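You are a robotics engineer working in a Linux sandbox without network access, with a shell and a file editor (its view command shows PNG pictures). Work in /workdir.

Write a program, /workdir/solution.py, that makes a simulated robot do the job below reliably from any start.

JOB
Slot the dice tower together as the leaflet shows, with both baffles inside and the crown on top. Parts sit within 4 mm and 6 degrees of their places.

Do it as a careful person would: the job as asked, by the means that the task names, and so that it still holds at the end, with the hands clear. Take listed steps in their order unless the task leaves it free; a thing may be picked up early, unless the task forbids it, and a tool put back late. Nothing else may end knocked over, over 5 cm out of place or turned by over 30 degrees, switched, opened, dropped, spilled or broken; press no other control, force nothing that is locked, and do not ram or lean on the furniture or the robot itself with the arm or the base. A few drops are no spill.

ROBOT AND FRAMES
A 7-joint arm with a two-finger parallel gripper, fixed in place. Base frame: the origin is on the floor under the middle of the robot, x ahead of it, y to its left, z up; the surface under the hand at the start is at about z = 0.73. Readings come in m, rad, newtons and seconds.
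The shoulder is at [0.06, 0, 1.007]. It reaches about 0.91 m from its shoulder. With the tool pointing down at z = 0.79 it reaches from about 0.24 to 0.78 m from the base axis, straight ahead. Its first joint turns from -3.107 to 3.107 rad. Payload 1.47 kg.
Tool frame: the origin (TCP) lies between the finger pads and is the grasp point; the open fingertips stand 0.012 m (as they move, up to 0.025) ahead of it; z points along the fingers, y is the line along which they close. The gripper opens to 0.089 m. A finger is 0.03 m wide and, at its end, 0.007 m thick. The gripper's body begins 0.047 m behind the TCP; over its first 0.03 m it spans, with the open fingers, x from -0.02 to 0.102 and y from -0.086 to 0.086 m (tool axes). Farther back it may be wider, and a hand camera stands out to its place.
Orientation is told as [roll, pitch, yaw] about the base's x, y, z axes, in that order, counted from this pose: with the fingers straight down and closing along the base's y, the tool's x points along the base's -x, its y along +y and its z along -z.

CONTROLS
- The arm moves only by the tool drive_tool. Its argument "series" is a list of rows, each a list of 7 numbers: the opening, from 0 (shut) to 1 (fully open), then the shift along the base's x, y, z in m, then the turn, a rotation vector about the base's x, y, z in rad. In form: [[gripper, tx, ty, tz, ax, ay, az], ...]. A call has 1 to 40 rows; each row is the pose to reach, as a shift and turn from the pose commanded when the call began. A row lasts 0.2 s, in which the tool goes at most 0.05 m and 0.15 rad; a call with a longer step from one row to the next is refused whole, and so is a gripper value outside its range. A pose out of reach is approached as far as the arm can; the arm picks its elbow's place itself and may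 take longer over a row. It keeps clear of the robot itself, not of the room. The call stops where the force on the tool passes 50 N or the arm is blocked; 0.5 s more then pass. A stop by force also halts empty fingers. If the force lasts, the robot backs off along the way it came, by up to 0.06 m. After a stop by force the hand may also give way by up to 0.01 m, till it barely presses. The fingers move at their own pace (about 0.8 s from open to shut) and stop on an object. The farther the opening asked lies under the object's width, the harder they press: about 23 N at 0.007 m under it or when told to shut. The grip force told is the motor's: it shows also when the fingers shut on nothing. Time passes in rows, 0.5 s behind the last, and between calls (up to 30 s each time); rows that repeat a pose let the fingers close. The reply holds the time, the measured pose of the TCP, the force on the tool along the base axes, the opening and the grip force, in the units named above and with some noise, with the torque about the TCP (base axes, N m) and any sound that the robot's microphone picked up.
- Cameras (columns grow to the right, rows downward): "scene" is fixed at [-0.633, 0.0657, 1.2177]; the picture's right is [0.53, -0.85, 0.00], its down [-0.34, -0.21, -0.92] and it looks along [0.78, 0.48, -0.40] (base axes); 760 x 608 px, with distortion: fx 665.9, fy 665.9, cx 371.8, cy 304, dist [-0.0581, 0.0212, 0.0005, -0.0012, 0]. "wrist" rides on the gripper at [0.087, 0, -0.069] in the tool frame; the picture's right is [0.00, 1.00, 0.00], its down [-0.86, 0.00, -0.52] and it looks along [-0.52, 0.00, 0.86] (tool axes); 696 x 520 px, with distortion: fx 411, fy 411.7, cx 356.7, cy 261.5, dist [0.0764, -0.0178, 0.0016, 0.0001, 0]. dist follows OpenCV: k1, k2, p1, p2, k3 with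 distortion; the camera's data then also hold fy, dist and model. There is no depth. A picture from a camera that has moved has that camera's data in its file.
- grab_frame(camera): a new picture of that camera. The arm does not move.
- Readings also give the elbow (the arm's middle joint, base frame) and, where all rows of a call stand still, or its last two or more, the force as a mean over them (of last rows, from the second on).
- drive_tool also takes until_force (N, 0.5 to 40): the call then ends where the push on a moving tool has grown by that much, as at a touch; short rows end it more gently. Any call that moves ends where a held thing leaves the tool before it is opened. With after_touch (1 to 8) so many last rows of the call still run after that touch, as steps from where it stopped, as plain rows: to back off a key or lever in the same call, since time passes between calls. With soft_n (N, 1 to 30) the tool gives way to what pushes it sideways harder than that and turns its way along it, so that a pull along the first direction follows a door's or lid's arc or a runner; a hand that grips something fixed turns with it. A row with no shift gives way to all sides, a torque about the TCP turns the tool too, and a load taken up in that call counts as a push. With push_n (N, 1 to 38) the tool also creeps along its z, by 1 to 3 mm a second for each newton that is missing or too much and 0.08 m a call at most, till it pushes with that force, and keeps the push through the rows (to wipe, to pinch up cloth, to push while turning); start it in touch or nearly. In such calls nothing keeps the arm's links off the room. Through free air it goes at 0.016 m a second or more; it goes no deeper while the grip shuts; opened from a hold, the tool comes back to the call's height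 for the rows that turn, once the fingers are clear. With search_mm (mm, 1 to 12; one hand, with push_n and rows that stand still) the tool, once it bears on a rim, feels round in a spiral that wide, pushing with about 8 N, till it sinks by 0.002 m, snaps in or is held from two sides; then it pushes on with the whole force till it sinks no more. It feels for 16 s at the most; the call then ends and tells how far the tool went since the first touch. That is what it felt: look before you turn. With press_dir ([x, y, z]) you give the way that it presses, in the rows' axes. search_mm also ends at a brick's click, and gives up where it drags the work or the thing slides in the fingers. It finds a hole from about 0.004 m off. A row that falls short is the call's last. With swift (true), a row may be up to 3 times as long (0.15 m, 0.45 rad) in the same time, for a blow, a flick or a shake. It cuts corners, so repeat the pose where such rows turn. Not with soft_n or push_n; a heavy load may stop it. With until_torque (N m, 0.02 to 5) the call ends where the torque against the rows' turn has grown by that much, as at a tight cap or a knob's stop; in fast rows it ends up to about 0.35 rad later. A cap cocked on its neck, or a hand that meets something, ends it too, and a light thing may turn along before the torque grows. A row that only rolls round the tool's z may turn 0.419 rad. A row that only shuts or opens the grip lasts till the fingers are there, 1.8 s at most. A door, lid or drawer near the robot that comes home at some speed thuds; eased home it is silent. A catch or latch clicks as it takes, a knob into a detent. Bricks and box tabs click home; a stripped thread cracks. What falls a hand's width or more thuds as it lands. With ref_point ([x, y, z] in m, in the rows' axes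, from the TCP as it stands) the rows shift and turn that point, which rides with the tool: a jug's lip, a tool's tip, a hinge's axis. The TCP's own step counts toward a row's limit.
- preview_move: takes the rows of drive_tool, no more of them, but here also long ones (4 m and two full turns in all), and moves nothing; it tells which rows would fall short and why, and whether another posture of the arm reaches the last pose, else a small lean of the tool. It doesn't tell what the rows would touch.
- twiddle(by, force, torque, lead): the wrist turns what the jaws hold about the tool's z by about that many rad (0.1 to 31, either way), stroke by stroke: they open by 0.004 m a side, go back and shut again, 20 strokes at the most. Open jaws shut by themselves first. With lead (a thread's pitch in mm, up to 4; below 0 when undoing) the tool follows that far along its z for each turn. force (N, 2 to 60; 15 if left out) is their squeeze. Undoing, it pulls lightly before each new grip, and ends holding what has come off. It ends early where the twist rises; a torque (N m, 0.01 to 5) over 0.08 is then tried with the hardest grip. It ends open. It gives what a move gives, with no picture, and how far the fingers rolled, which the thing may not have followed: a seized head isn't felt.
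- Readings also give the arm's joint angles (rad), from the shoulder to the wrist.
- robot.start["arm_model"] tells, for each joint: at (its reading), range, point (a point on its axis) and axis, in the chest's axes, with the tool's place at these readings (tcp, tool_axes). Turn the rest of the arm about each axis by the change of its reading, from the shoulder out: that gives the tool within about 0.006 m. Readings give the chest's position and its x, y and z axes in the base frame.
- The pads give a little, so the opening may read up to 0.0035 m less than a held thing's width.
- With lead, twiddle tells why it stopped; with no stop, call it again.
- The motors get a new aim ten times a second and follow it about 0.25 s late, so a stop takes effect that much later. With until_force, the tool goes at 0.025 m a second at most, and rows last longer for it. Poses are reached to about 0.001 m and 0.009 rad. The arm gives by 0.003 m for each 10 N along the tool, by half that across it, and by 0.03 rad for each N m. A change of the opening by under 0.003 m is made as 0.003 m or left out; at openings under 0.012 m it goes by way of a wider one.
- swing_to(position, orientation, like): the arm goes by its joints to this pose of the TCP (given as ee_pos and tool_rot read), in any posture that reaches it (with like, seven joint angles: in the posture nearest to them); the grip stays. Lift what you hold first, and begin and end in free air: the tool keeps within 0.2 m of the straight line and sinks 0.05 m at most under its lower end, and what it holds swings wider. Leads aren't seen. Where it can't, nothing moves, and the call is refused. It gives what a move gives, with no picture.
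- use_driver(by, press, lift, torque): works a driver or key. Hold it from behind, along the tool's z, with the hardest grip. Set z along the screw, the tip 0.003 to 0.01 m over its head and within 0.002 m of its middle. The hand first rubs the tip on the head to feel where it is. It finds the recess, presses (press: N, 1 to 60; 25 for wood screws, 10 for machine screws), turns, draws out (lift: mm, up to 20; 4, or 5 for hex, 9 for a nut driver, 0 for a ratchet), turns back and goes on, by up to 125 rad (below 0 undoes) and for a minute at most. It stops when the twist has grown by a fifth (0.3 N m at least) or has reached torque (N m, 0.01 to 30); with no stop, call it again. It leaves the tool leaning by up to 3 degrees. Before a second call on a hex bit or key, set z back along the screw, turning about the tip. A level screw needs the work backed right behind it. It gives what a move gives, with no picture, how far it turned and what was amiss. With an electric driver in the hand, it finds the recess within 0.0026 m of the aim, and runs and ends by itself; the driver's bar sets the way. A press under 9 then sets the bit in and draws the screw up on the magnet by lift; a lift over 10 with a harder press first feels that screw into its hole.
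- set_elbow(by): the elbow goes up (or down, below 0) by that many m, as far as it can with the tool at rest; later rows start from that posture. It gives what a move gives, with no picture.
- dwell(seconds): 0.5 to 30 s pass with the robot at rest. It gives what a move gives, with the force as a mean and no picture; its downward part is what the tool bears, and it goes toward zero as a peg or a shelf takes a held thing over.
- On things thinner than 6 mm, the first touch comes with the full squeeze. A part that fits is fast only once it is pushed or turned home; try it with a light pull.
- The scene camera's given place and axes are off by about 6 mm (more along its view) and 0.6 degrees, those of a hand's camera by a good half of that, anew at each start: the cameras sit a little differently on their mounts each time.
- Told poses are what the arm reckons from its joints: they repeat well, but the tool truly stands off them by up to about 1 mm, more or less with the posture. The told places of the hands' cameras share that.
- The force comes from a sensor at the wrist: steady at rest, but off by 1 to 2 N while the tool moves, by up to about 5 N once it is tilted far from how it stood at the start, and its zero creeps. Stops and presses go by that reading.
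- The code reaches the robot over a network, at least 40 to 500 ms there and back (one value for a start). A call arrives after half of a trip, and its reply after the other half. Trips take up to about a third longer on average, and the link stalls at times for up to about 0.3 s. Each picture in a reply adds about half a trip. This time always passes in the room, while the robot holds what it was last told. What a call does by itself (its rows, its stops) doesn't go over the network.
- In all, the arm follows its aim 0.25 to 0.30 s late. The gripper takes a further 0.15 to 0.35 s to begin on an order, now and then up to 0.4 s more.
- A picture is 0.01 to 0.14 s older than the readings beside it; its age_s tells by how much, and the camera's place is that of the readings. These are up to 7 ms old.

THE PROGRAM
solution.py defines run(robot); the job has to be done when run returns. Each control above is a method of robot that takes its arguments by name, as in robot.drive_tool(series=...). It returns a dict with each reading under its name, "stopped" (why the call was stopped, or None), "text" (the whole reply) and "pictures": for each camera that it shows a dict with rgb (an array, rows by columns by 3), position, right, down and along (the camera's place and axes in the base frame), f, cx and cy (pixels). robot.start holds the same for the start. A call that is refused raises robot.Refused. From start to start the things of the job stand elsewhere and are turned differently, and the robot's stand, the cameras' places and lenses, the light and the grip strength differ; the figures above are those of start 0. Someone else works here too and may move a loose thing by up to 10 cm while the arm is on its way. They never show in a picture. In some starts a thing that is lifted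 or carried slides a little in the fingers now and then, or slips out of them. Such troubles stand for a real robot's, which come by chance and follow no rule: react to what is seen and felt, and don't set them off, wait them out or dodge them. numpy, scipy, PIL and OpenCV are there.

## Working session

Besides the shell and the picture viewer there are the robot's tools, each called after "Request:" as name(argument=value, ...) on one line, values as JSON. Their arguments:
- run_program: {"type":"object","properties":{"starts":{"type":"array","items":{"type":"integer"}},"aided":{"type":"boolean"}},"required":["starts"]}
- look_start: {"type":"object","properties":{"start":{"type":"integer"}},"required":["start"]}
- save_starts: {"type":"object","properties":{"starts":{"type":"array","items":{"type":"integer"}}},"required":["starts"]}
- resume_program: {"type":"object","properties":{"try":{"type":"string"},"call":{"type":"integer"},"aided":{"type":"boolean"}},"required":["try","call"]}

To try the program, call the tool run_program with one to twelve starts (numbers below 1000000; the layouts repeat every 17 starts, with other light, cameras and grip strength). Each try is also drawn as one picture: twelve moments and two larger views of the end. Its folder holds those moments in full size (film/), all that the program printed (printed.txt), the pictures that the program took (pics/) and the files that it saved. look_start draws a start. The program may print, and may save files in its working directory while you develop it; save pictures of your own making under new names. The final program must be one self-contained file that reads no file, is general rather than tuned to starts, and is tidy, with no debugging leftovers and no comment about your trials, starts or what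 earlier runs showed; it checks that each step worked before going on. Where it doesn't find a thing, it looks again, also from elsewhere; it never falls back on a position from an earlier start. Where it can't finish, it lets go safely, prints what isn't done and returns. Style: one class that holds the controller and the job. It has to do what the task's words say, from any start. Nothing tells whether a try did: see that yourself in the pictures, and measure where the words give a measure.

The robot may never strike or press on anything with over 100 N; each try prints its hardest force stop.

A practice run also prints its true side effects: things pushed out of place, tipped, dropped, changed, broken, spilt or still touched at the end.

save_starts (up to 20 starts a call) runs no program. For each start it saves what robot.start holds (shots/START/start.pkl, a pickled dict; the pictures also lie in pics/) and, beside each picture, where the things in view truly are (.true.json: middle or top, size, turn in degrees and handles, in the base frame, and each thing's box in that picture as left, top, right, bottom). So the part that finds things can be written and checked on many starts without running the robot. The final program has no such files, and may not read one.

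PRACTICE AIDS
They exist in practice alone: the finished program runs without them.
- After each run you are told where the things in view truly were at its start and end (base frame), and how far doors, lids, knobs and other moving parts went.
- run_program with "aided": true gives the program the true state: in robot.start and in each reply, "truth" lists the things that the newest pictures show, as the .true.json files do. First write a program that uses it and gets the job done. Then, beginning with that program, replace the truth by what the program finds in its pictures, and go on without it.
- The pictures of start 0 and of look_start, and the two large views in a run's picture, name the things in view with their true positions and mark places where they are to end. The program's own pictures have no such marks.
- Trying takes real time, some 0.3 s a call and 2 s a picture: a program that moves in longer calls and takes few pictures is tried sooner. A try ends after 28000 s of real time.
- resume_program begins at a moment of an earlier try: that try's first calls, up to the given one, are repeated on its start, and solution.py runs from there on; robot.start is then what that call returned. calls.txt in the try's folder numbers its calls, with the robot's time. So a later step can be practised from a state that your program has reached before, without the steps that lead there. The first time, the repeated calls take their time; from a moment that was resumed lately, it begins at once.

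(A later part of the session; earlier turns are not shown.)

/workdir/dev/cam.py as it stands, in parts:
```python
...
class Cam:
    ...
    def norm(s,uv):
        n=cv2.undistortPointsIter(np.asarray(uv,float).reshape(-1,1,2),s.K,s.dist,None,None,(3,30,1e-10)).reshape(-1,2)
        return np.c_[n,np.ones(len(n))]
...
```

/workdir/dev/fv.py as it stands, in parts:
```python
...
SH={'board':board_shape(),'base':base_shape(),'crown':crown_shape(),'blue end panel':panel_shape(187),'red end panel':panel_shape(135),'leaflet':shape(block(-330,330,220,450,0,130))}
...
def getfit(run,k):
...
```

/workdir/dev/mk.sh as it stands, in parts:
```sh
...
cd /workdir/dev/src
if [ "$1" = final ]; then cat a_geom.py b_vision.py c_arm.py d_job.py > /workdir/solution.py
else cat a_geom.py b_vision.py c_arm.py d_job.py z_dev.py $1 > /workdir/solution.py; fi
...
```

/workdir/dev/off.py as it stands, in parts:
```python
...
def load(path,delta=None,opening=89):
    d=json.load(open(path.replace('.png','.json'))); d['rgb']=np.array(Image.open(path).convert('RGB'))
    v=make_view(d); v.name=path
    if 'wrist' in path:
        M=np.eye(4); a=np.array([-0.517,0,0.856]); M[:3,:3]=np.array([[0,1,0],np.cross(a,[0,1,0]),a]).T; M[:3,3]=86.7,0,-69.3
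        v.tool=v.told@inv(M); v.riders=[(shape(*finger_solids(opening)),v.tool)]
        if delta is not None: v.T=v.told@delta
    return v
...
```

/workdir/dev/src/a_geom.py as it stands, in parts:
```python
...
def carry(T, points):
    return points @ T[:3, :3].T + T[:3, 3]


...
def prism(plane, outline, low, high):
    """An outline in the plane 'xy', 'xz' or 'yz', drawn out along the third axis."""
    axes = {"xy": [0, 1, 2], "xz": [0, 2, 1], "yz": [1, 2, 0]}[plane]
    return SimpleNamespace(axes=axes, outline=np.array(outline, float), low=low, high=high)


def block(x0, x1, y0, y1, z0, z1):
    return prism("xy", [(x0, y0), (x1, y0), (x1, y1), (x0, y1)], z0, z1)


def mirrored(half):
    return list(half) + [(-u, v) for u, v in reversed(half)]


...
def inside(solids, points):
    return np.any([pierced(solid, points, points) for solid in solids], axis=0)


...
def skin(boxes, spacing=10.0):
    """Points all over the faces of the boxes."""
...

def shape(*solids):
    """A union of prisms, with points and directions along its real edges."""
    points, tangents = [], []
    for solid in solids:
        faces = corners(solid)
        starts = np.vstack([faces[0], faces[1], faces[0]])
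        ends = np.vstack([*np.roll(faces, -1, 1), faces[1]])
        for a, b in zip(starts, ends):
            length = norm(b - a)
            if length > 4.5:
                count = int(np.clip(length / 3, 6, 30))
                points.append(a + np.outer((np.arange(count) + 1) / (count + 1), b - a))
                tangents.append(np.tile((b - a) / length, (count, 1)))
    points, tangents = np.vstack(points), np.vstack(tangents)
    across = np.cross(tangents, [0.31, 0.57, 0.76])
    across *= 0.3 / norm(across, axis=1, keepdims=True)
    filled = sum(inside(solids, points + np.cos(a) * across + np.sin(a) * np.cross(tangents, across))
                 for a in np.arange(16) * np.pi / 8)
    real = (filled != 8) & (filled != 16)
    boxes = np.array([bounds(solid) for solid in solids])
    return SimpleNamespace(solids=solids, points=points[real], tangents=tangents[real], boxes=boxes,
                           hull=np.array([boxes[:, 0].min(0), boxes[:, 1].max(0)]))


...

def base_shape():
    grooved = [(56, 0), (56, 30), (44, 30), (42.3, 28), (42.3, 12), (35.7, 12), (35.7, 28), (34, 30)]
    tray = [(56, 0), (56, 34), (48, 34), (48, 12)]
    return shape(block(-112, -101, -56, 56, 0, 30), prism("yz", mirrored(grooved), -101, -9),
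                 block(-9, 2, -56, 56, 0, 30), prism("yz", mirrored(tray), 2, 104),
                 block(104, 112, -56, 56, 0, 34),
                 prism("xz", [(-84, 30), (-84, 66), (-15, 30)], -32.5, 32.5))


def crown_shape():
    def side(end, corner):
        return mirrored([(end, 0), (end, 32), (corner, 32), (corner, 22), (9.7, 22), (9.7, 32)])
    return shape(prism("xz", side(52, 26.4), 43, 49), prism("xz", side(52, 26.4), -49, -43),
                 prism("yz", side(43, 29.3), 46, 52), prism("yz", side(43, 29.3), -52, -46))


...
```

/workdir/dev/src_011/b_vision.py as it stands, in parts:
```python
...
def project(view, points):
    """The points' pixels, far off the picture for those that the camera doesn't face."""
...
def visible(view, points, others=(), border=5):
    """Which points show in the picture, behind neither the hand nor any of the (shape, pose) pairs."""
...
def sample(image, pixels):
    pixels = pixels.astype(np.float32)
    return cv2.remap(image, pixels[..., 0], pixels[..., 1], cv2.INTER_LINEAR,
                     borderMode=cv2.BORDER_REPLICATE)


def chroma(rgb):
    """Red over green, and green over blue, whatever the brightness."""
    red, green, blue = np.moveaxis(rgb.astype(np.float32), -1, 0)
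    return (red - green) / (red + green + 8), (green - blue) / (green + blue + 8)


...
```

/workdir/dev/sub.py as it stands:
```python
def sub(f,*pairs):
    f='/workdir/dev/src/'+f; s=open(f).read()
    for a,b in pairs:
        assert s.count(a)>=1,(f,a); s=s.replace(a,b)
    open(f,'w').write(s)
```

```bash
cd /workdir/dev; python3 - <<'E'
from sub import sub
s=open('src/a_geom.py').read()
def between(a,b): i=s.index(a); return s[i:s.index(b,i)]
sub('a_geom.py',(between("def base_shape","def crown_shape"),'''def base_shape():
    grooved = [(56, 0), (56, 31), (44, 31), (42.3, 29), (42.3, 12), (35.7, 12), (35.7, 29), (34, 31)]
    return shape(block(-112, -101, -56, 56, 0, 31), prism("yz", mirrored(grooved), -101, -9),
                 block(-9, 2, -56, 56, 0, 31), prism("xz", [(-84, 31), (-84, 67), (-15, 31)], -32.5, 32.5),
                 block(2, 104, -48, 48, 0, 13), block(2, 104, -56, -48, 0, 35), block(2, 104, 48, 56, 0, 35),
                 block(104, 112, -56, 56, 0, 35))


'''),
('''def shape(*solids):''','''def filling(form, count):
    """Points strewn through the shape."""
    points = np.random.default_rng(0).uniform(*form.hull, (12 * count, 3))
    return points[inside(form.solids, points)][:count]


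def shape(*solids):'''))
E
cat > sv.py <<'E'
# survey scenes of runs, offline
exec(open('/workdir/dev/fv.py').read().split("if __name__")[0])
def scene(run,which=0):
    run=glob.glob(f'/workdir/runs/{run}*')[0]; D=pickle.load(open(run+'/fits.pkl','rb')); F=D['fits']
    ks=[k for k,f in enumerate(F) if f['fn']=='survey' and len(f['views'])==1]
    k=ks[which]; T=dict((i,t) for i,t in enumerate(F[k]['parts']))
    j=max(i for i in range(k) if len(F[i]['views'])>=8)
    return getfit(run.split('/')[-1],j)['views'],[(n,SH[n],t) for n,t in F[k]['parts']]
E
cat > /tmp/t.py <<'E'
exec(open('/workdir/dev/sv.py').read())
np.set_printoptions(precision=2,suppress=True,linewidth=170)
for r in range(17,25):
    V,P=scene(f'013_start{r}'); O=[(f,T) for _,f,T in P]; out=[]
    B=P[0][2]
    S=[(n[:4],carry(T,np.vstack([filling(f,200)*[1,0,1]+[0,s,0] for s in(-3,3)]) if f.hull[1,1]==3 else skin(f.boxes,8))) for n,f,T in P[1:]]
    S+=[('felt',carry(B,np.array([[x,y,0] for x in range(-140,140,20) for y in range(-160,160,20)]))),('rack',carry(B,np.array([[x,y,16] for x in(-175,175) for y in range(-140,60,10)])))]
    for n,pts in [S[i] for i in(0,1,3,5,6,7,8,9)]:
        c=np.vstack([np.stack(chroma(sample(cv2.GaussianBlur(v.rgb,None,1.5),project(v,pts[None]))[0][visible(v,pts,O)]),-1) for v in V])
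        m=np.median(c,0); out.append('%s %.0f,%.0f~%.0f'%(n,*(m*100),100*np.percentile(norm(c-m,axis=1),80)))
    print(r,' | '.join(out))
E
python3 /tmp/t.py
```

```text
17 base 14,13~15 | seco 12,17~3 | lowe 14,45~21 | blue -16,-25~18 | red  41,7~11 | crow 10,10~13 | felt -9,10~2 | rack 4,4~2
18 base 10,11~15 | seco 10,17~3 | lowe 12,47~27 | blue -17,-26~20 | red  43,8~11 | crow 8,11~11 | felt -11,10~2 | rack 3,4~2
19 base 10,11~15 | seco 11,17~3 | lowe 13,38~22 | blue -15,-25~18 | red  39,6~12 | crow 9,10~11 | felt -11,9~2 | rack 3,3~2
20 base 9,8~14 | seco 10,14~3 | lowe 12,44~26 | blue -17,-27~18 | red  41,5~11 | crow 7,9~11 | felt -11,7~2 | rack 2,2~2
21 base 11,10~14 | seco 9,14~3 | lowe 11,44~29 | blue -17,-28~23 | red  42,4~10 | crow 6,9~11 | felt -12,7~2 | rack 2,2~1
22 base 11,10~14 | seco 11,15~3 | lowe 13,42~28 | blue -15,-27~20 | red  42,5~10 | crow 9,10~10 | felt -9,9~3 | rack 4,3~2
23 base 12,12~14 | seco 12,16~3 | lowe 14,35~18 | blue -11,-22~16 | red  39,7~12 | crow 10,8~10 | felt -9,10~2 | rack 4,4~2
24 base 9,9~15 | seco 9,15~3 | lowe 11,40~22 | blue -19,-28~20 | red  42,5~12 | crow 6,10~12 | felt -12,7~2 | rack 1,2~2
```

```bash
cd /workdir/dev; wc -l src/*.py; cat src/a_geom.py
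```

```text
  211 src/a_geom.py
  231 src/b_vision.py
  121 src/c_arm.py
  519 src/d_job.py
   90 src/z_dev.py
 1172 total
"""Slots the dice tower together: walls, baffles, end panels and crown, in the leaflet's order.

Lengths are in mm and angles in degrees; poses are 4 x 4 matrices in the robot's base frame.
Things are found by fitting their known shapes to the hand camera's pictures.
"""
import itertools
from types import SimpleNamespace

import cv2
import numpy as np
from numpy.linalg import inv, norm
from scipy.optimize import least_squares
from scipy.sparse.csgraph import dijkstra
from scipy.spatial.transform import Rotation

TABLE, FELT = 730.0, 739.0
SHOULDER = np.array([60.0, 0.0, 1007.0])
POST = (-105.0, 175.0)
DOWN = np.diag([-1.0, 1.0, -1.0])
UP = np.array([0.0, 0.0, 1.0])
SLOPE = 35.0
TOWER_X, WALL_Y, GROOVE_Z, WALL_HEIGHT = -55.0, 39.0, 12.0, 210.0
SLOT_ENDS = {-1: (-9.3, 134.1), 1: (9.3, 85.6)}


# ---------------------------------------------------------------- geometry

def pose(x=0.0, y=0.0, z=0.0, yaw=0.0, pitch=0.0, roll=0.0):
    T = np.eye(4)
    T[:3, :3] = Rotation.from_euler("ZYX", [yaw, pitch, roll], degrees=True).as_matrix()
    T[:3, 3] = x, y, z
    return T


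def nudge(step):
    """The pose of a shift and a rotation vector."""
    T = pose(*step[:3])
    T[:3, :3] = Rotation.from_rotvec(step[3:], degrees=True).as_matrix()
    return T


def step_of(T):
    return np.r_[T[:3, 3], Rotation.from_matrix(T[:3, :3]).as_rotvec(degrees=True)]


def apart(A, B):
    """Distance and angle between two poses."""
    step = step_of(inv(A) @ B)
    return norm(step[:3]), norm(step[3:])


def carry(T, points):
    return points @ T[:3, :3].T + T[:3, 3]


def heading(vector):
    return np.degrees(np.arctan2(vector[1], vector[0]))


def wrap(angle):
    return (angle + 180.0) % 360.0 - 180.0


def cross2(a, b):
    return a[..., 0] * b[..., 1] - a[..., 1] * b[..., 0]


def prism(plane, outline, low, high):
    """An outline in the plane 'xy', 'xz' or 'yz', drawn out along the third axis."""
    axes = {"xy": [0, 1, 2], "xz": [0, 2, 1], "yz": [1, 2, 0]}[plane]
    return SimpleNamespace(axes=axes, outline=np.array(outline, float), low=low, high=high)


def block(x0, x1, y0, y1, z0, z1):
    return prism("xy", [(x0, y0), (x1, y0), (x1, y1), (x0, y1)], z0, z1)


def mirrored(half):
    return list(half) + [(-u, v) for u, v in reversed(half)]


def corners(solid):
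    """The corners of a prism's two faces."""
    faces = [np.c_[solid.outline, np.full(len(solid.outline), w)] for w in (solid.low, solid.high)]
    return np.array(faces)[..., np.argsort(solid.axes)]


def pierced(solid, starts, ends):
    """Which of the segments pass through the prism."""
    a, d = starts[:, solid.axes], (ends - starts)[:, solid.axes] + [1e-7, 2e-7, 3e-7]
    faces = (np.array([[solid.low], [solid.high]]) - a[:, 2]) / d[:, 2]
    enter, leave = faces.min(0).clip(0, None), faces.max(0).clip(None, 1)
    hits = enter < leave
    sides = np.roll(solid.outline, -1, 0) - solid.outline
    gap, d = solid.outline - a[hits, None, :2], d[hits, None, :2]
    skew = cross2(d, sides)
    along, on_side = cross2(gap, sides) / skew, cross2(gap, d) / skew
    ahead = (on_side >= 0) & (on_side < 1) & (along > enter[hits, None])
    hits[hits] = (ahead.sum(1) % 2 == 1) | (ahead & (along < leave[hits, None])).any(1)
    return hits


def inside(solids, points):
    return np.any([pierced(solid, points, points) for solid in solids], axis=0)


def bounds(solid):
    points = corners(solid).reshape(-1, 3)
    return np.array([points.min(0), points.max(0)])


def skin(boxes, spacing=10.0):
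    """Points all over the faces of the boxes."""
    points = []
    for low, high in boxes:
        axes = [np.linspace(a, b, int((b - a) / spacing) + 2) for a, b in zip(low, high)]
        grid = np.stack(np.meshgrid(*axes), -1).reshape(-1, 3)
        points.append(grid[((grid == low) | (grid == high)).any(1)])
    return np.vstack(points)


def filling(form, count):
    """Points strewn through the shape."""
    points = np.random.default_rng(0).uniform(*form.hull, (12 * count, 3))
    return points[inside(form.solids, points)][:count]


def shape(*solids):
    """A union of prisms, with points and directions along its real edges."""
    points, tangents = [], []
    for solid in solids:
        faces = corners(solid)
        starts = np.vstack([faces[0], faces[1], faces[0]])
        ends = np.vstack([*np.roll(faces, -1, 1), faces[1]])
        for a, b in zip(starts, ends):
            length = norm(b - a)
            if length > 4.5:
                count = int(np.clip(length / 3, 6, 30))
                points.append(a + np.outer((np.arange(count) + 1) / (count + 1), b - a))
                tangents.append(np.tile((b - a) / length, (count, 1)))
    points, tangents = np.vstack(points), np.vstack(tangents)
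    across = np.cross(tangents, [0.31, 0.57, 0.76])
    across *= 0.3 / norm(across, axis=1, keepdims=True)
    filled = sum(inside(solids, points + np.cos(a) * across + np.sin(a) * np.cross(tangents, across))
                 for a in np.arange(16) * np.pi / 8)
    real = (filled != 8) & (filled != 16)
    boxes = np.array([bounds(solid) for solid in solids])
    return SimpleNamespace(solids=solids, points=points[real], tangents=tangents[real], boxes=boxes,
                           hull=np.array([boxes[:, 0].min(0), boxes[:, 1].max(0)]))


# ---------------------------------------------------------------- the things of the job
# A plate's frame lies in the middle of its top edge, with y across its thickness and z up.

def wall_shape():
    def flank(side):
        x, z = abs(SLOT_ENDS[side][0]), SLOT_ENDS[side][1]
        slot = [(35.7, 19.3), (32.0, 18.2), (2.0, -2.9), (-2.0, 2.9), (29.0, 24.6), (35.7, 32.0)]
        top = [(45, 208.5), (43.5, 210), (40.5, 210), (38.5, 207), (38.5, 174), (31.5, 174),
               (31.5, 207), (29.5, 210)]
        outline = [(45, 0)] + [(x + u, z + v) for u, v in slot] + top
        return [(side * u, v - WALL_HEIGHT) for u, v in outline]
    return shape(prism("xz", flank(1) + flank(-1)[::-1], -3, 3))


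def panel_shape(height):
    return shape(block(-35.6, 35.6, -3, 3, -12, 0), block(-49, 49, -3, 3, -36, -12),
                 block(-35.6, 35.6, -3, 3, -height, -36))


def baffle_shape():
    half = [(49, 0), (49, -24), (35.6, -24), (35.6, -39), (32.6, -42)]
    return shape(prism("xz", mirrored(half), -3, 3))


def base_shape():
    grooved = [(56, 0), (56, 31), (44, 31), (42.3, 29), (42.3, 12), (35.7, 12), (35.7, 29), (34, 31)]
    return shape(block(-112, -101, -56, 56, 0, 31), prism("yz", mirrored(grooved), -101, -9),
                 block(-9, 2, -56, 56, 0, 31), prism("xz", [(-84, 31), (-84, 67), (-15, 31)], -32.5, 32.5),
                 block(2, 104, -48, 48, 0, 13), block(2, 104, -56, -48, 0, 35), block(2, 104, 48, 56, 0, 35),
                 block(104, 112, -56, 56, 0, 35))


def crown_shape():
    def side(end, corner):
        return mirrored([(end, 0), (end, 32), (corner, 32), (corner, 22), (9.7, 22), (9.7, 32)])
    return shape(prism("xz", side(52, 26.4), 43, 49), prism("xz", side(52, 26.4), -49, -43),
                 prism("yz", side(43, 29.3), 46, 52), prism("yz", side(43, 29.3), -52, -46))


def board_shape():
    return shape(block(-300, 300, -180, 180, -9, 0), block(-275, -155, -155, 95, 0, 16),
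                 block(155, 275, -155, 95, 0, 16))


def finger_solids(opening):
    pad, tip = opening / 2, 26 - 13 * (opening / 89) ** 2
    links = ((16, pad, pad + 7, tip - 39, tip), (16, pad + 7, pad + 15, tip - 39, tip - 11),
             (16, pad + 2, pad + 21, -50, tip - 39), (8, pad + 21, pad + 31, -50, tip - 48),
             (8, pad + 31, 55 + pad * 0.7, -62, tip - 58))
    return [block(-x, x, *sorted((side * y0, side * y1)), z0, z1)
            for side in (-1, 1) for x, y0, y1, z0, z1 in links]


def hand_solids(opening):
    """The gripper with its camera, and the wrist behind it, in the tool's frame."""
    return finger_solids(opening) + [
        block(-29, 29, -54, 54, -85, -45), block(-35, 35, -53, 53, -150, -85),
        block(-58, -36, -18, 18, -122, -78), block(76, 112, -14, 14, -102, -63),
        block(36, 90, -6, 6, -135, -98), block(-42, 42, -42, 42, -290, -150)]
```

```bash
cd /workdir/dev; cat src/b_vision.py src/c_arm.py
```

```text
# ---------------------------------------------------------------- vision

def make_view(picture):
    """A picture with its lens and its camera's pose as the robot tells it."""
    told = pose(*np.multiply(picture["position"], 1e3))
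    left, _, right = np.linalg.svd(np.array([picture[axis] for axis in ("right", "down", "along")]).T)
    told[:3, :3] = left @ right
    rgb = np.ascontiguousarray(picture["rgb"][..., :3], np.uint8)
    lens = np.array([[picture["f"], 0, picture["cx"]], [0, picture.get("fy", picture["f"]), picture["cy"]],
                     [0, 0, 1]])
    return SimpleNamespace(rgb=rgb, tones=cv2.GaussianBlur(16 * np.sqrt(rgb, dtype=np.float32), None, 0.6),
                           lens=lens, dist=np.array(picture.get("dist", np.zeros(5)), float),
                           told=told, T=told, tool=None, riders=[])


def project(view, points):
    """The points' pixels, far off the picture for those that the camera doesn't face."""
    local = carry(inv(view.T), points)
    depth = np.maximum(local[..., 2], 1e-3)
    x, y = local[..., 0] / depth, local[..., 1] / depth
    k1, k2, p1, p2, k3 = view.dist
    r2 = np.minimum(x * x + y * y, 2.0)
    gain = 1 + r2 * (k1 + r2 * (k2 + r2 * k3))
    bent = np.stack([x * gain + 2 * p1 * x * y + p2 * (r2 + 2 * x * x),
                     y * gain + 2 * p2 * x * y + p1 * (r2 + 2 * y * y)], -1)
    return np.where(r2[..., None] < 2.0, bent * np.diag(view.lens)[:2] + view.lens[:2, 2], -1e4)


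def sights(view, pixels):
    """Unit rays through the pixels, in the camera's frame."""
    flat = cv2.undistortPoints(np.asarray(pixels, float).reshape(-1, 1, 2), view.lens, view.dist)
    rays = np.c_[flat.reshape(-1, 2), np.ones(len(flat))]
    return rays / norm(rays, axis=1, keepdims=True)


def visible(view, points, others=(), border=5):
    """Which points show in the picture, behind neither the hand nor any of the (shape, pose) pairs."""
    pixels = project(view, points)
    seen = (pixels > border).all(1) & (pixels < np.array(view.rgb.shape[1::-1]) - border).all(1)
    eye = view.T[:3, 3]
    points = points + 0.4 * (eye - points) / norm(eye - points, axis=1, keepdims=True)
    for form, T in [*others, *view.riders]:
        to_local = inv(T)
        starts, end = carry(to_local, points[seen]), carry(to_local, eye)
        seen[seen] = ~np.any([pierced(solid, starts, end) for solid in form.solids], axis=0)
    return seen


def sample(image, pixels):
    pixels = pixels.astype(np.float32)
    return cv2.remap(image, pixels[..., 0], pixels[..., 1], cv2.INTER_LINEAR,
                     borderMode=cv2.BORDER_REPLICATE)


def chroma(rgb):
    """Red over green, and green over blue, whatever the brightness."""
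    red, green, blue = np.moveaxis(rgb.astype(np.float32), -1, 0)
    return (red - green) / (red + green + 8), (green - blue) / (green + blue + 8)


def edge_profiles(view, points, tangents, frame, span):
    """Edge strength across each model edge, in half pixels, and how steps of the frame shift the edge."""
    pixels = project(view, points)
    along = project(view, points + 0.1 * tangents) - pixels
    along /= norm(along, axis=1, keepdims=True) + 1e-12
    across = along[:, ::-1] * [-1, 1]
    line = pixels[:, None] + np.arange(-span - 0.5, span + 0.6, 0.5)[:, None] * across[:, None]
    tones = sum(sample(view.tones, line + shift * along[:, None]) for shift in (-2, -1, 0, 1, 2)) / 5
    strength = norm(tones[:, 2:] - tones[:, :-2], axis=2)
    moved = [project(view, carry(frame @ nudge(0.01 * step) @ inv(frame), points)) for step in np.eye(6)]
    return strength, np.stack([((m - pixels) * across).sum(1) * 100 for m in moved], 1)


def nearest_edges(strength, expected, span):
    """Where each profile has its best peak near the expected offset, and whether it has one."""
    offsets = np.arange(1, strength.shape[1] - 1) / 2 - span
    before, middle, after = strength[:, :-2], strength[:, 1:-1], strength[:, 2:]
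    peaks = (middle >= before) & (middle > after) & (middle > 2.0)
    merit = peaks * np.sqrt(middle) * np.exp(-0.5 * ((offsets - expected[:, None]) / 1.2) ** 2)
    best = np.arange(len(merit)), merit.argmax(1)
    bend = np.minimum(before[best] - 2 * middle[best] + after[best], -1e-6)
    return offsets[best[1]] + 0.25 * (before[best] - after[best]) / bend, middle[best] * (merit[best] > 0.05)


def search_step(strength, slopes, spread, span):
    """The step, within about twice the spread, that lays most model edges on picture edges."""
    random = np.random.default_rng(0)
    keep = random.permutation(len(slopes))[:500]
    merit, slopes = strength[keep] / (strength[keep] + 8), slopes[keep]
    merit[:, [0, -1]] = merit.mean()
    best = np.zeros((1, 6))
    for scale in (1.0, 0.4, 0.15, 0.06):
        steps = np.vstack([best, best[random.integers(len(best), size=2500)]
                           + random.normal(size=(2500, 6)) * spread * scale])
        columns = np.rint(2 * (steps @ slopes.T + span)).astype(int).clip(0, merit.shape[1] - 1)
        scores = merit[np.arange(len(merit)), columns].mean(1)
        scores -= 0.002 * ((steps / (spread + 1e-9)) ** 2).sum(1)
        best = steps[np.argsort(-scores)[:12]]
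    return best[0]


def fit(parts, frame, views, spread, others=(), rounds=3):
    """Moves the (shape, pose) parts as one until their edges lie on those of the pictures.

    The spread tells how far they may be off, along and about the frame's axes. Returns the motion,
    the share of visible edge points that found an edge, and the number of visible points.
    """
    spread = np.array(spread, float)
    motion, total, share, count = np.eye(4), np.zeros(6), 0.0, 0
    for round_ in range(rounds):
        placed = [(form, motion @ T) for form, T in parts]
        points = np.vstack([carry(T, form.points) for form, T in placed])
        tangents = np.vstack([form.tangents @ T[:3, :3].T for form, T in placed])
        span = 40 if round_ == 0 else 6
        data = []
        for view in views:
            rays = points - view.T[:3, 3]
            seen = visible(view, points, [*placed, *others])
            seen &= norm(np.cross(rays, tangents), axis=1) > 0.1 * norm(rays, axis=1)
            if seen.any():
                data.append(edge_profiles(view, points[seen], tangents[seen], motion @ frame, span))
        count = sum(len(slopes) for _, slopes in data)
        if count < 12:
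            return SimpleNamespace(motion=np.eye(4), share=0.0, count=count)
        strength, slopes = (np.vstack(column) for column in zip(*data))
        step = search_step(strength, slopes, spread, span) if round_ == 0 else np.zeros(6)
        stiffness = np.diag(2.0 / (spread + 1e-4) ** 2)
        for _ in range(6):
            found, height = nearest_edges(strength, slopes @ step, span)
            weight = height / (height + 6) / (1 + ((found - slopes @ step) / 0.6) ** 2) ** 2
            step = np.linalg.solve(slopes.T * weight @ slopes + stiffness,
                                   slopes.T * weight @ found - stiffness @ total)
        share = np.mean((np.abs(found - slopes @ step) < 0.8) & (height > 3))
        total += step
        motion = motion @ frame @ nudge(step) @ inv(frame)
    return SimpleNamespace(motion=motion, share=share, count=count)


def hand_eye(views):
    """The camera's true pose in its told frame, from features that several views share."""
    sift, features, pairs = cv2.SIFT_create(2500, contrastThreshold=0.01), [], []
    for view in views:
        keys, marks = sift.detectAndCompute(cv2.cvtColor(view.rgb, cv2.COLOR_RGB2GRAY), None)
        features.append((sights(view, np.array([key.pt for key in keys]) - 0.25), marks))
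    for i, j in itertools.combinations(range(len(views)), 2):
        matches = cv2.BFMatcher().knnMatch(features[i][1], features[j][1], k=2)
        good = [(a.queryIdx, a.trainIdx) for a, b in matches if a.distance < 0.75 * b.distance]
        if len(good) >= 8 and apart(views[i].told, views[j].told)[0] > 30:
            first, second = np.array(good).T
            pairs.append([views[i].told, views[j].told, features[i][0][first], features[j][0][second]])

    def meeting(step, told_a, told_b, rays_a, rays_b):
        A, B = told_a @ nudge(step), told_b @ nudge(step)
        a, b, baseline = rays_a @ A[:3, :3].T, rays_b @ B[:3, :3].T, B[:3, 3] - A[:3, 3]
        normal = np.cross(a, b)
        size = norm(normal, axis=1)
        far_a, far_b = ((np.cross(baseline, ray) * normal).sum(1) / size ** 2 for ray in (b, a))
        miss = normal @ baseline / size / (np.abs(far_a) + np.abs(far_b)) * 2 * views[0].lens[0, 0]
        return miss, A[2, 3] + far_a * a[:, 2]

    def misses(step):
        return np.concatenate([meeting(step, *pair)[0] for pair in pairs] + [step / [9, 9, 9, 1, 1, 1]])

    step = np.zeros(6)
    for limit in (25, 6, 2.5):
        for pair in pairs:
            miss, height = meeting(step, *pair)
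            keep = (np.abs(miss) < limit) & (np.abs(height - TABLE - 100) < 140)
            pair[2:] = pair[2][keep], pair[3][keep]
        step = least_squares(misses, step, loss="soft_l1", f_scale=0.5).x
    return nudge(step), sum(len(pair[2]) for pair in pairs)


def top_view(views, centre, reach, cell, paint, others=()):
    """The mean of paint(rgb) over the views, on a level grid about the centre; 0 where none sees."""
    axis = np.arange(-reach, reach + 1, cell)
    grid = np.stack([*np.meshgrid(axis, axis), np.zeros((len(axis),) * 2)], -1) + centre
    total, count = 0.0, 1e-3
    for view in views:
        seen = visible(view, grid.reshape(-1, 3), others).reshape(grid.shape[:2])
        colours = sample(cv2.GaussianBlur(view.rgb, None, 1.5), project(view, grid))
        total, count = total + paint(colours) * seen, count + seen
    return (total / count).astype(np.float32), grid


def best_places(image, grid, pattern, size, yaws, count):
    """Level poses at which pattern(x, y) best matches the top view, the best first."""
    cell = grid[0, 1, 0] - grid[0, 0, 0]
    x, y = np.meshgrid(*[np.arange(-(size // cell), size // cell + 1) * cell] * 2)
    places = []
    for yaw in yaws:
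        c, s = np.cos(np.radians(yaw)), np.sin(np.radians(yaw))
        stamp = pattern(c * x + s * y, c * y - s * x).astype(np.float32)
        scores = cv2.filter2D(image, -1, stamp / np.abs(stamp).sum(), borderType=cv2.BORDER_CONSTANT)
        at = np.unravel_index(scores.argmax(), scores.shape)
        places.append((float(scores[at]), pose(*grid[at], yaw)))
    chosen = []
    for score, T in sorted(places, key=lambda place: -place[0]):
        if all(np.hypot(*apart(T, other)) > 15 for _, other in chosen):
            chosen.append((score, T))
    return chosen[:count]


def greenness(rgb):
    red, yellow = chroma(rgb)
    return np.clip((yellow - red - 0.07) / 0.04, -1, 1) * (np.abs(red + yellow) < 0.3) * (rgb.max(-1) > 20)


def rectangle(x, y, half_x, half_y):
    return (np.abs(x) < half_x) & (np.abs(y) < half_y)


def contrast(plus, minus):
    return plus / plus.sum() - minus / minus.sum()


def board_pattern(x, y):
    felt = rectangle(x, y, 300, 180) & ~rectangle(np.abs(x) - 215, y + 30, 60, 125)
    return contrast(felt, rectangle(x, y, 330, 210) & ~felt)


def base_pattern(x, y):
    wood = rectangle(x, y, 112, 56) & ~rectangle(x - 53, y, 51, 48)
    return contrast(wood, rectangle(x, y, 128, 72) & ~wood)


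def crown_pattern(x, y):
    wood = rectangle(x, y, 53, 50) & ~rectangle(x, y, 45, 42)
    return contrast(wood, rectangle(x, y, 68, 65) & ~rectangle(x, y, 58, 55) | rectangle(x, y, 36, 33))


# ---------------------------------------------------------------- the arm's reach and ways

def told_tool(reply):
    T = pose(*np.multiply(reply["ee_pos"], 1e3))
    T[:3, :3] = Rotation.from_euler("xyz", reply["tool_rot"]).as_matrix() @ DOWN
    return T


def pointing_down(T):
    """The tool pose whose fingers run along the pose's -z, with the camera on its -x side."""
    return T @ pose(pitch=180)


def wrist_of(tools):
    """The middle of the wrist, from the shoulder."""
    return tools[..., :3, 3] - 246.8 * tools[..., :3, 2] - SHOULDER


def reach_margin(tools):
    """How far the tool poses are from a stretched arm, a folded arm, the last joint's stops and the post."""
    axis, wrist = tools[..., :3, 2], wrist_of(tools)
    along = (wrist * axis).sum(-1)
    outward = wrist - along[..., None] * axis
    twist = np.degrees(np.arctan2((tools[..., :3, 1] * outward).sum(-1), (tools[..., :3, 0] * outward).sum(-1)))
    return np.min([648.8 - np.hypot(along, norm(outward, axis=-1) - 76),
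                   norm(wrist[..., :2], axis=-1) - 215, 4 * (172 - np.abs(twist)),
                   4 * (130 - np.degrees(np.arctan2(wrist[..., 1], wrist[..., 0])))], axis=0)


def coordinates(tool):
    """Place, heading and lean of the tool; a straight line between two never overturns the wrist."""
    lean = np.cross(-UP, tool[:3, 2])
    lean *= np.degrees(np.arccos(np.clip(-tool[2, 2], -1, 1))) / (norm(lean) + 1e-12)
    camera = heading(Rotation.from_rotvec(-lean, degrees=True).apply(tool[:3, 0]))
    outward = heading(wrist_of(tool))
    return np.r_[tool[:3, 3], outward + wrap(camera - outward), lean[:2]]


def tools_at(places):
    """The inverse of coordinates, for many."""
    zero = np.zeros(len(places))
    turn = Rotation.from_rotvec(np.c_[places[:, 4:], zero], degrees=True) * Rotation.from_rotvec(
        np.c_[zero, zero, places[:, 3] - 180], degrees=True)
    tools = np.tile(np.eye(4), (len(places), 1, 1))
    tools[:, :3, :3], tools[:, :3, 3] = turn.as_matrix() @ DOWN, places[:, :3]
    return tools


def between(a, b, shift, turn, eased=False):
    """Tool poses from coordinates a (left out) to b, in steps of at most shift and turn."""
    steps = max(norm(b[:3] - a[:3]) / shift, (abs(b[3] - a[3]) + norm(b[4:] - a[4:])) / turn)
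    count = int(steps * 1.5 + 2 if eased else steps + 1)
    share = np.arange(1, count + 1) / count
    return tools_at(a + np.outer(share * share * (3 - 2 * share) if eased else share, b - a))


def box_distance(points, box):
    excess = np.maximum(box[0] - points, points - box[1])
    return norm(excess.clip(0), axis=-1) + excess.max(-1).clip(None, 0)


def clearance(tools, points, obstacles, limit=40.0):
    """For each tool pose, how near the points that ride with it come to the table or the obstacles."""
    world = (points @ tools[:, :3, :3].transpose(0, 2, 1) + tools[:, None, :3, 3]).astype(np.float32)
    nearest = np.minimum(world[..., 2].min(1) - TABLE, limit)
    for form, T in obstacles:
        hull = carry(T, np.array(list(itertools.product(*form.hull.T))))
        near = ((world > hull.min(0) - limit) & (world < hull.max(0) + limit)).all(-1)
        if near.any():
            local = carry(inv(T), world[near])
            distance = np.min([box_distance(local, box) for box in form.boxes], axis=0)
            np.minimum.at(nearest, np.nonzero(near)[0], distance)
    return nearest


def find_way(start, goal, points, obstacles, margin, seed=0):
    """Corners of a short way that stays in reach and keeps the margin, or None."""
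    random = np.random.default_rng(seed)
    ends = np.array([coordinates(start), coordinates(goal)])
    end_tools = np.array([start, goal])
    end_room = clearance(end_tools, points, obstacles) - 1.5
    least_reach = min(8.0, reach_margin(end_tools).min() - 2)
    nodes = list(ends)
    for end, tool in zip(ends, end_tools):
        for way in (UP, -tool[:3, 2]):
            nodes += [end + np.r_[way * distance, 0, 0, 0] for distance in (25, 60, 110, 170, 240)]
        for _ in range(40):
            nodes.append(end + np.r_[random.normal(0, 70, 2), random.uniform(0, 50), 0, 0, 0])
    for _ in range(200):
        along, turned = np.clip(random.uniform(-0.2, 1.2, 2), 0, 1)
        node = ends[0] + (ends[1] - ends[0]) * np.repeat([along, turned], 3)
        nodes.append(node + np.r_[random.normal(0, 60, 2), random.uniform(0, 220), 0, 0, 0])
    nodes = np.array(nodes)

    def free(tools):
        from_ends = norm(tools[:, None, :3, 3] - ends[:, :3], axis=2)
        needed = np.minimum(margin, (end_room + 0.2 * (from_ends - 25).clip(0)).min(1))
        return (reach_margin(tools) > least_reach) & (clearance(tools, points, obstacles) > needed)

    if free(between(*ends, 10, 4)).all():
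        return ends
    nodes = np.vstack([ends, nodes[2:][free(tools_at(nodes[2:]))]])
    cost = norm((nodes[:, None] - nodes) * [1, 1, 1, 1.5, 3, 3], axis=2) + 40
    checked = set()
    for _ in range(400):
        previous = dijkstra(cost, indices=1, return_predecessors=True)[1]
        route = [0]
        while route[-1] > 1 or len(route) == 1:
            route.append(previous[route[-1]])
        if route[-1] < 0:
            return None
        for i, j in zip(route, route[1:]):
            if (i, j) not in checked and not free(between(nodes[i], nodes[j], 10, 4)).all():
                cost[i, j] = cost[j, i] = 0
                break
            checked.add((i, j))
        else:
            return nodes[route]
    return None
```

```bash
cd /workdir/dev; sed -n 1,270p src/d_job.py
```

```text
# ---------------------------------------------------------------- the job

class Setback(Exception):
    """A step didn't work; the job looks at how things stand and goes on from there."""


class Failure(Exception):
    """Nothing more can be done."""


class DiceTower:
    def __init__(self, robot):
        self.robot = robot
        self.reply = robot.start
        self.commanded, self.opening = self.tool, 89.0
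        self.held, self.grip = None, None
        self.mount = inv(self.tool) @ make_view(robot.start["pictures"]["wrist"]).told
        self.mount_error, self.scene_error = np.eye(4), np.eye(4)
        self.rack_colour = (0.0, 0.0)
        self.tower = None
        self.post = (shape(block(-28, 28, -28, 28, 0, 900)), pose(*POST, TABLE))
        self.unknown = [(shape(block(-1500, 1500, -1500, 1500, 0, 270)), pose(z=TABLE)), self.post]
        self.leaflet = shape(block(-330, 330, 220, 450, 0, 130), block(-330, 330, 260, 450, 0, 260))
        self.board = self.thing("board", "board", board_shape())
        self.base = self.thing("base", "base", base_shape())
        top, wall, baffle = GROOVE_Z + WALL_HEIGHT, wall_shape(), baffle_shape()
        walls = [self.thing(f"{name} side wall", "wall", wall, home=pose(215 * side, 80, 210),
                            stages=(62, 26), lift=30) for name, side in (("first", -1), ("second", 1))]
        baffles = [self.thing(f"{name} baffle", "baffle", baffle, home=pose(215 * side, -102, 42, 90),
                              seat=pose(TOWER_X + SLOT_ENDS[side][0], 0, GROOVE_Z + SLOT_ENDS[side][1],
                                        pitch=side * (90 - SLOPE)) @ pose(z=24, yaw=90),
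                              stages=(78, 54), lift=30) for name, side in (("upper", -1), ("lower", 1))]
        panels = [self.thing(f"{name} end panel", "panel", panel_shape(height),
                             home=pose(215 * side, 10, height, 90), seat=pose(TOWER_X + 35 * side, 0, top, 90),
                             stages=(height + 12, height - 50, 44), lift=30)
                  for name, side, height in (("blue", -1, 187), ("red", 1, 135))]
        self.crown = self.thing("crown", "crown", crown_shape(), seat=pose(TOWER_X, 0, top - 12),
                                stages=(34, 20), lift=45)
        self.walls, self.plates = walls, walls + baffles + panels
        self.parts = self.plates + [self.crown]

    @staticmethod
    def thing(name, kind, form, **more):
        return SimpleNamespace(name=name, kind=kind, shape=form, T=None, placed=False, **more)

    @property
    def tool(self):
        return told_tool(self.reply)

    def scenery(self, *without):
        """Shape and pose of everything that is known to stand about."""
        if self.board.T is None:
            return self.unknown
        things = [t for t in (self.board, self.base, *self.parts)
                  if t.T is not None and not any(t is other for other in (self.held, *without))]
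        return [(t.shape, t.T) for t in things] + [(self.leaflet, self.board.T), self.post]

    def outline(self, opening=None, load=None, grip=None):
        """Points on the hand and on what it holds, in the tool's frame."""
        if opening is None:
            opening, load, grip = self.reply["width"] * 1e3, self.held, self.grip
        points = skin([bounds(solid) for solid in hand_solids(opening)], 11)
        return points if load is None else np.vstack([points, carry(grip, skin(load.shape.boxes, 11))])

    # ---- moving

    def rows(self, tools):
        now = self.commanded
        turns = Rotation.from_matrix(tools[:, :3, :3] @ now[:3, :3].T).as_rotvec()
        return np.c_[np.full(len(tools), self.opening / 89), (tools[:, :3, 3] - now[:3, 3]) / 1e3, turns].tolist()

    def drive(self, tools, **limits):
        """Runs through the tool poses; tells whether it came to the last."""
        for part in np.array_split(tools, -(-len(tools) // 40)):
            self.reply = self.robot.drive_tool(series=self.rows(part), **limits)
            distance, angle = apart(self.tool, part[-1])
            arrived = not self.reply["stopped"] and distance < 4 and angle < 2
            # The commanded pose is only known by reckoning, so it is kept drawn toward the measured one.
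            self.commanded = self.tool @ nudge(step_of(inv(self.tool) @ part[-1]) * 0.6 * arrived)
            self.check_load()
            if not arrived:
                return False
        return True

    def check_load(self):
        if self.held is not None and self.reply["stopped"]:
            self.reply = self.robot.dwell(seconds=1.0)
        if self.held is not None and not self.grasps(self.held):
            lost, self.held = self.held, None
            raise Setback(f"the {lost.name} slipped out of the fingers")

    def grasps(self, thing):
        return abs(self.reply["width"] * 1e3 - (65 if thing is self.base else 6)) < 3.8

    def glide(self, goal, speed=60.0, **limits):
        """A straight move at about that many mm a second."""
        tools = between(coordinates(self.tool), coordinates(goal), speed / 5, 4, eased=not limits)
        return self.drive(np.array([*tools, goal]), **limits)

    def travel(self, goal):
        """Goes to the tool pose by a way that keeps the hand and its load clear of everything."""
        for attempt, margin in enumerate((22, 16, 12, 8)):
            way = find_way(self.tool, goal, self.outline(), self.scenery(), margin, attempt)
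            if way is None:
                continue
            shift, turn = (45, 8) if self.held is None else (30, 6)
            tools = np.vstack([between(a, b, shift, turn, eased=True) for a, b in zip(way, way[1:])])
            if not self.drive(np.array([*tools, goal])):
                raise Setback("the arm was held up on its way")
            return
        raise Setback("the arm found no way to a pose")

    def place_elbow(self, tools):
        """Swings the elbow out if the tool poses lie behind the post, and back up if they don't."""
        behind = max(heading(wrist_of(tool)) for tool in tools) > 103
        joints = self.reply["joint angles"]
        swung = joints[1] * np.sin(joints[2])
        if (joints[1] > 0 and swung > 0.35) if behind else abs(swung) < 0.25:
            return
        self.travel(tools_at(np.array([[*(SHOULDER + [40, 560, 90]), np.clip(coordinates(self.tool)[3], 0, 170), 0, 0]]))[0])
        like = [0.7, 0.5, 1.2, 1.2, -0.5, 1.7] if behind else [1.5, 0.3, 0.0, 1.3, 0.0, 1.6]
        self.reply = self.robot.swing_to(position=list(self.reply["ee_pos"]), orientation=list(self.reply["tool_rot"]),
                                         like=[*like, self.reply["joint angles"][6]])
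        self.commanded = self.tool

    def set_opening(self, opening):
        self.opening = opening
        self.drive(np.array([self.commanded] * 3))

    # ---- looking

    def snap(self):
        view = make_view(self.robot.grab_frame(camera="wrist")["pictures"]["wrist"])
        view.T, view.tool = view.told @ self.mount_error, view.told @ inv(self.mount)
        view.riders = [(shape(*finger_solids(self.reply["width"] * 1e3)), view.tool)]
        if self.held is not None:
            view.riders.append((self.held.shape, view.tool @ self.grip))
        return view

    def overview(self):
        view = make_view(self.robot.grab_frame(camera="scene")["pictures"]["scene"])
        view.T = self.scene_error @ view.told
        view.riders = [(shape(*hand_solids(self.reply["width"] * 1e3)), self.tool)]
        return view

    def look(self, point, distance, bearing, elevation):
        """A picture of the point from about that side; bearing 0 is the robot's side."""
        toward = heading(SHOULDER - point) + bearing
        now, choices = coordinates(self.tool), []
        for aside, higher, farther in itertools.product((0, -15, 15, -35, 35), (0, 10, 22), (0, 50, 110)):
            sight = pose(*point, toward + aside, -min(elevation + higher, 89)) @ pose(distance + farther, pitch=-90)
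            for roll in range(0, 360, 15):
                tool = sight @ pose(yaw=roll) @ inv(self.mount)
                place = coordinates(tool)
                cost = (norm(place[4:]) + 0.08 * abs(place[3] - now[3]) + abs(aside) + 1.5 * higher + farther / 4)
                if reach_margin(tool) > 30 and norm(place[4:]) < 50 and heading(wrist_of(tool)) < 108:
                    choices.append((cost, tool))
        outline, scenery = self.outline(), self.scenery()
        for _, tool in sorted(choices, key=lambda choice: choice[0]):
            if clearance(tool[None], outline, scenery)[0] > 28:
                if self.held is None and heading(wrist_of(tool)) > 103:
                    self.place_elbow([tool])
                self.travel(tool)
                return self.snap()
        raise Setback("there is no place to look from")

    def refit(self, things, views, spread, frame=None, least=0.5):
        """Fits the things, as one, to the views; they keep their poses unless they are seen well."""
        result = fit([(t.shape, t.T) for t in things], things[0].T if frame is None else frame, views, spread,
                     self.scenery(*things))
        result.good = result.share > least and result.count > 40
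        if result.good:
            for t in things:
                t.T = result.motion @ t.T
        return result

    def survey(self):
        """Looks over the board, calibrates the cameras there and finds everything that is on it."""
        self.set_opening(89)
        if self.board.T is None:
            centre = self.rough_board([make_view(picture) for picture in self.robot.start["pictures"].values()])
        else:
            centre = self.board.T[:3, 3]
        outward = heading(centre - SHOULDER) - 90
        views = [self.look(carry(pose(*centre, outward), np.array([x, y, 0])), *where) for x, y, *where in (
            (110, 0, 400, 100, 72), (0, 0, 530, 0, 85), (-50, -40, 420, 45, 58), (50, 40, 440, -45, 58),
            (-110, 0, 400, -100, 72))]
        self.calibrate(views)
        if self.board.T is None:
            self.find_board(views, centre, outward)
        loose = [thing for thing in (self.base, self.crown) if not thing.placed]
        for thing in loose:
            self.find(thing, views)
        views += [self.look(thing.T[:3, 3], 290, bearing, 55)
                  for thing, bearing in ((self.base, -60), (self.crown, 180), (self.base, 60))]
        self.calibrate(views)
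        self.refit([self.board], views, (2, 2, 2, 0.05, 0.05, 0.4), least=0.35)
        for thing in loose:
            self.find(thing, views)
        for plate in self.plates:
            if not plate.placed:
                self.find_plate(plate, views)
        things = [(t.shape, t.T) for t in (self.board, self.base, *self.parts)]
        result = fit(things, self.board.T @ pose(z=60), [self.overview()], (12, 12, 12, 0.6, 0.6, 0.6), [self.post])
        self.scene_error = inv(result.motion) @ self.scene_error

    def find_board(self, views, centre, outward):
        image, grid = top_view(views, centre, 520, 5, greenness)
        self.board.T = best_places(image, grid, board_pattern, 400, outward + np.arange(-88, 90, 2), 1)[0][1]
        if not self.refit([self.board], views, (6, 6, 1, 0.05, 0.05, 1.5), least=0.35).good:
            self.board.T = None
            raise Setback("the board wasn't found")
        for plate in self.plates:
            plate.T = self.board.T @ plate.home
        self.refit([self.board, *self.plates], views, (2, 2, 1, 0.05, 0.05, 0.4))
        racks = carry(self.board.T, np.array([[[x, y, 16] for x in (-175, 175) for y in range(-140, 60, 10)]]))
        colours = np.vstack([sample(view.rgb, project(view, racks))[0][visible(view, racks[0], self.scenery())]
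                             for view in views])
        self.rack_colour = chroma(np.median(colours, axis=0))

    def find_plate(self, plate, views):
        plate.T = self.board.T @ plate.home
        if not self.refit([plate], views, (1, 2, 1, 1, 0.2, 0.5)).good:
            raise Failure(f"the {plate.name} isn't in its rack")

    def calibrate(self, views):
        self.mount_error, _ = hand_eye(views)
        for view in views:
            view.T = view.told @ self.mount_error

    def rough_board(self, views):
        image, grid = top_view(views, np.r_[SHOULDER[:2], FELT], 1000, 10, lambda rgb: greenness(rgb).clip(0))
        return best_places(image, grid, lambda x, y: rectangle(x, y, 300, 180), 360, range(0, 180, 15), 1)[0][1][:3, 3]

    def brownness(self, rgb):
        red = chroma(rgb)[0] - self.rack_colour[0]
        return np.clip((red - 0.02) / 0.05, -1, 1) * (red < 0.3)

    def find(self, thing, views):
        """Searches the views for the base or the crown, anywhere on and about the board."""
        pattern, level, turns, spread = ((base_pattern, 30, 360, (4, 4, 0.5, 0.05, 0.05, 2.5)) if thing is self.base
                                         else (crown_pattern, 20, 90, (3, 3, 3, 4, 4, 3)))
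        others = self.scenery(thing)
        image, grid = top_view(views, self.board.T[:3, 3] + UP * level, 420, 3, self.brownness, others)
        results = []
        for score, T in best_places(image, grid, pattern, 150, range(0, turns, 4), 3):
            for turn in ((0,) if thing is self.base else (0, 90)):
                guess = T @ pose(z=-level, yaw=turn)
                for _ in range(2):
                    result = fit([(thing.shape, guess)], guess, views, spread, others)
                    guess = result.motion @ guess
                results.append((result.share * (score > 0.25) * (result.count > 100), guess))
        share, T = max(results, key=lambda result: result[0])
        if share < 0.45:
            raise Setback(f"the {thing.name} wasn't found")
        thing.T = T

    def inspect_tower(self):
        """Measures the base and what stands in it."""
        placed = [part for part in self.parts if part.placed]
        point = carry(self.base.T, np.array([TOWER_X, 0, 135] if placed else [-25, 0, 30]))
        side = np.sign(self.reply["joint angles"][6]) or 1
        views = [self.look(point, 290 if placed else 270, side * bearing, 48) for bearing in (40, 120)]
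        if not self.refit([self.base], views, (3, 3, 0.7, 0.1, 0.1, 1.5), least=0.45).good:
            raise Setback("the base isn't where it was")
        for part in placed:
            part.T = self.base.T @ part.seat
        for part in placed:
            self.refit([part], views, (1.5, 3, 3, 1.2, 0.7, 0.7), least=0.4)
```

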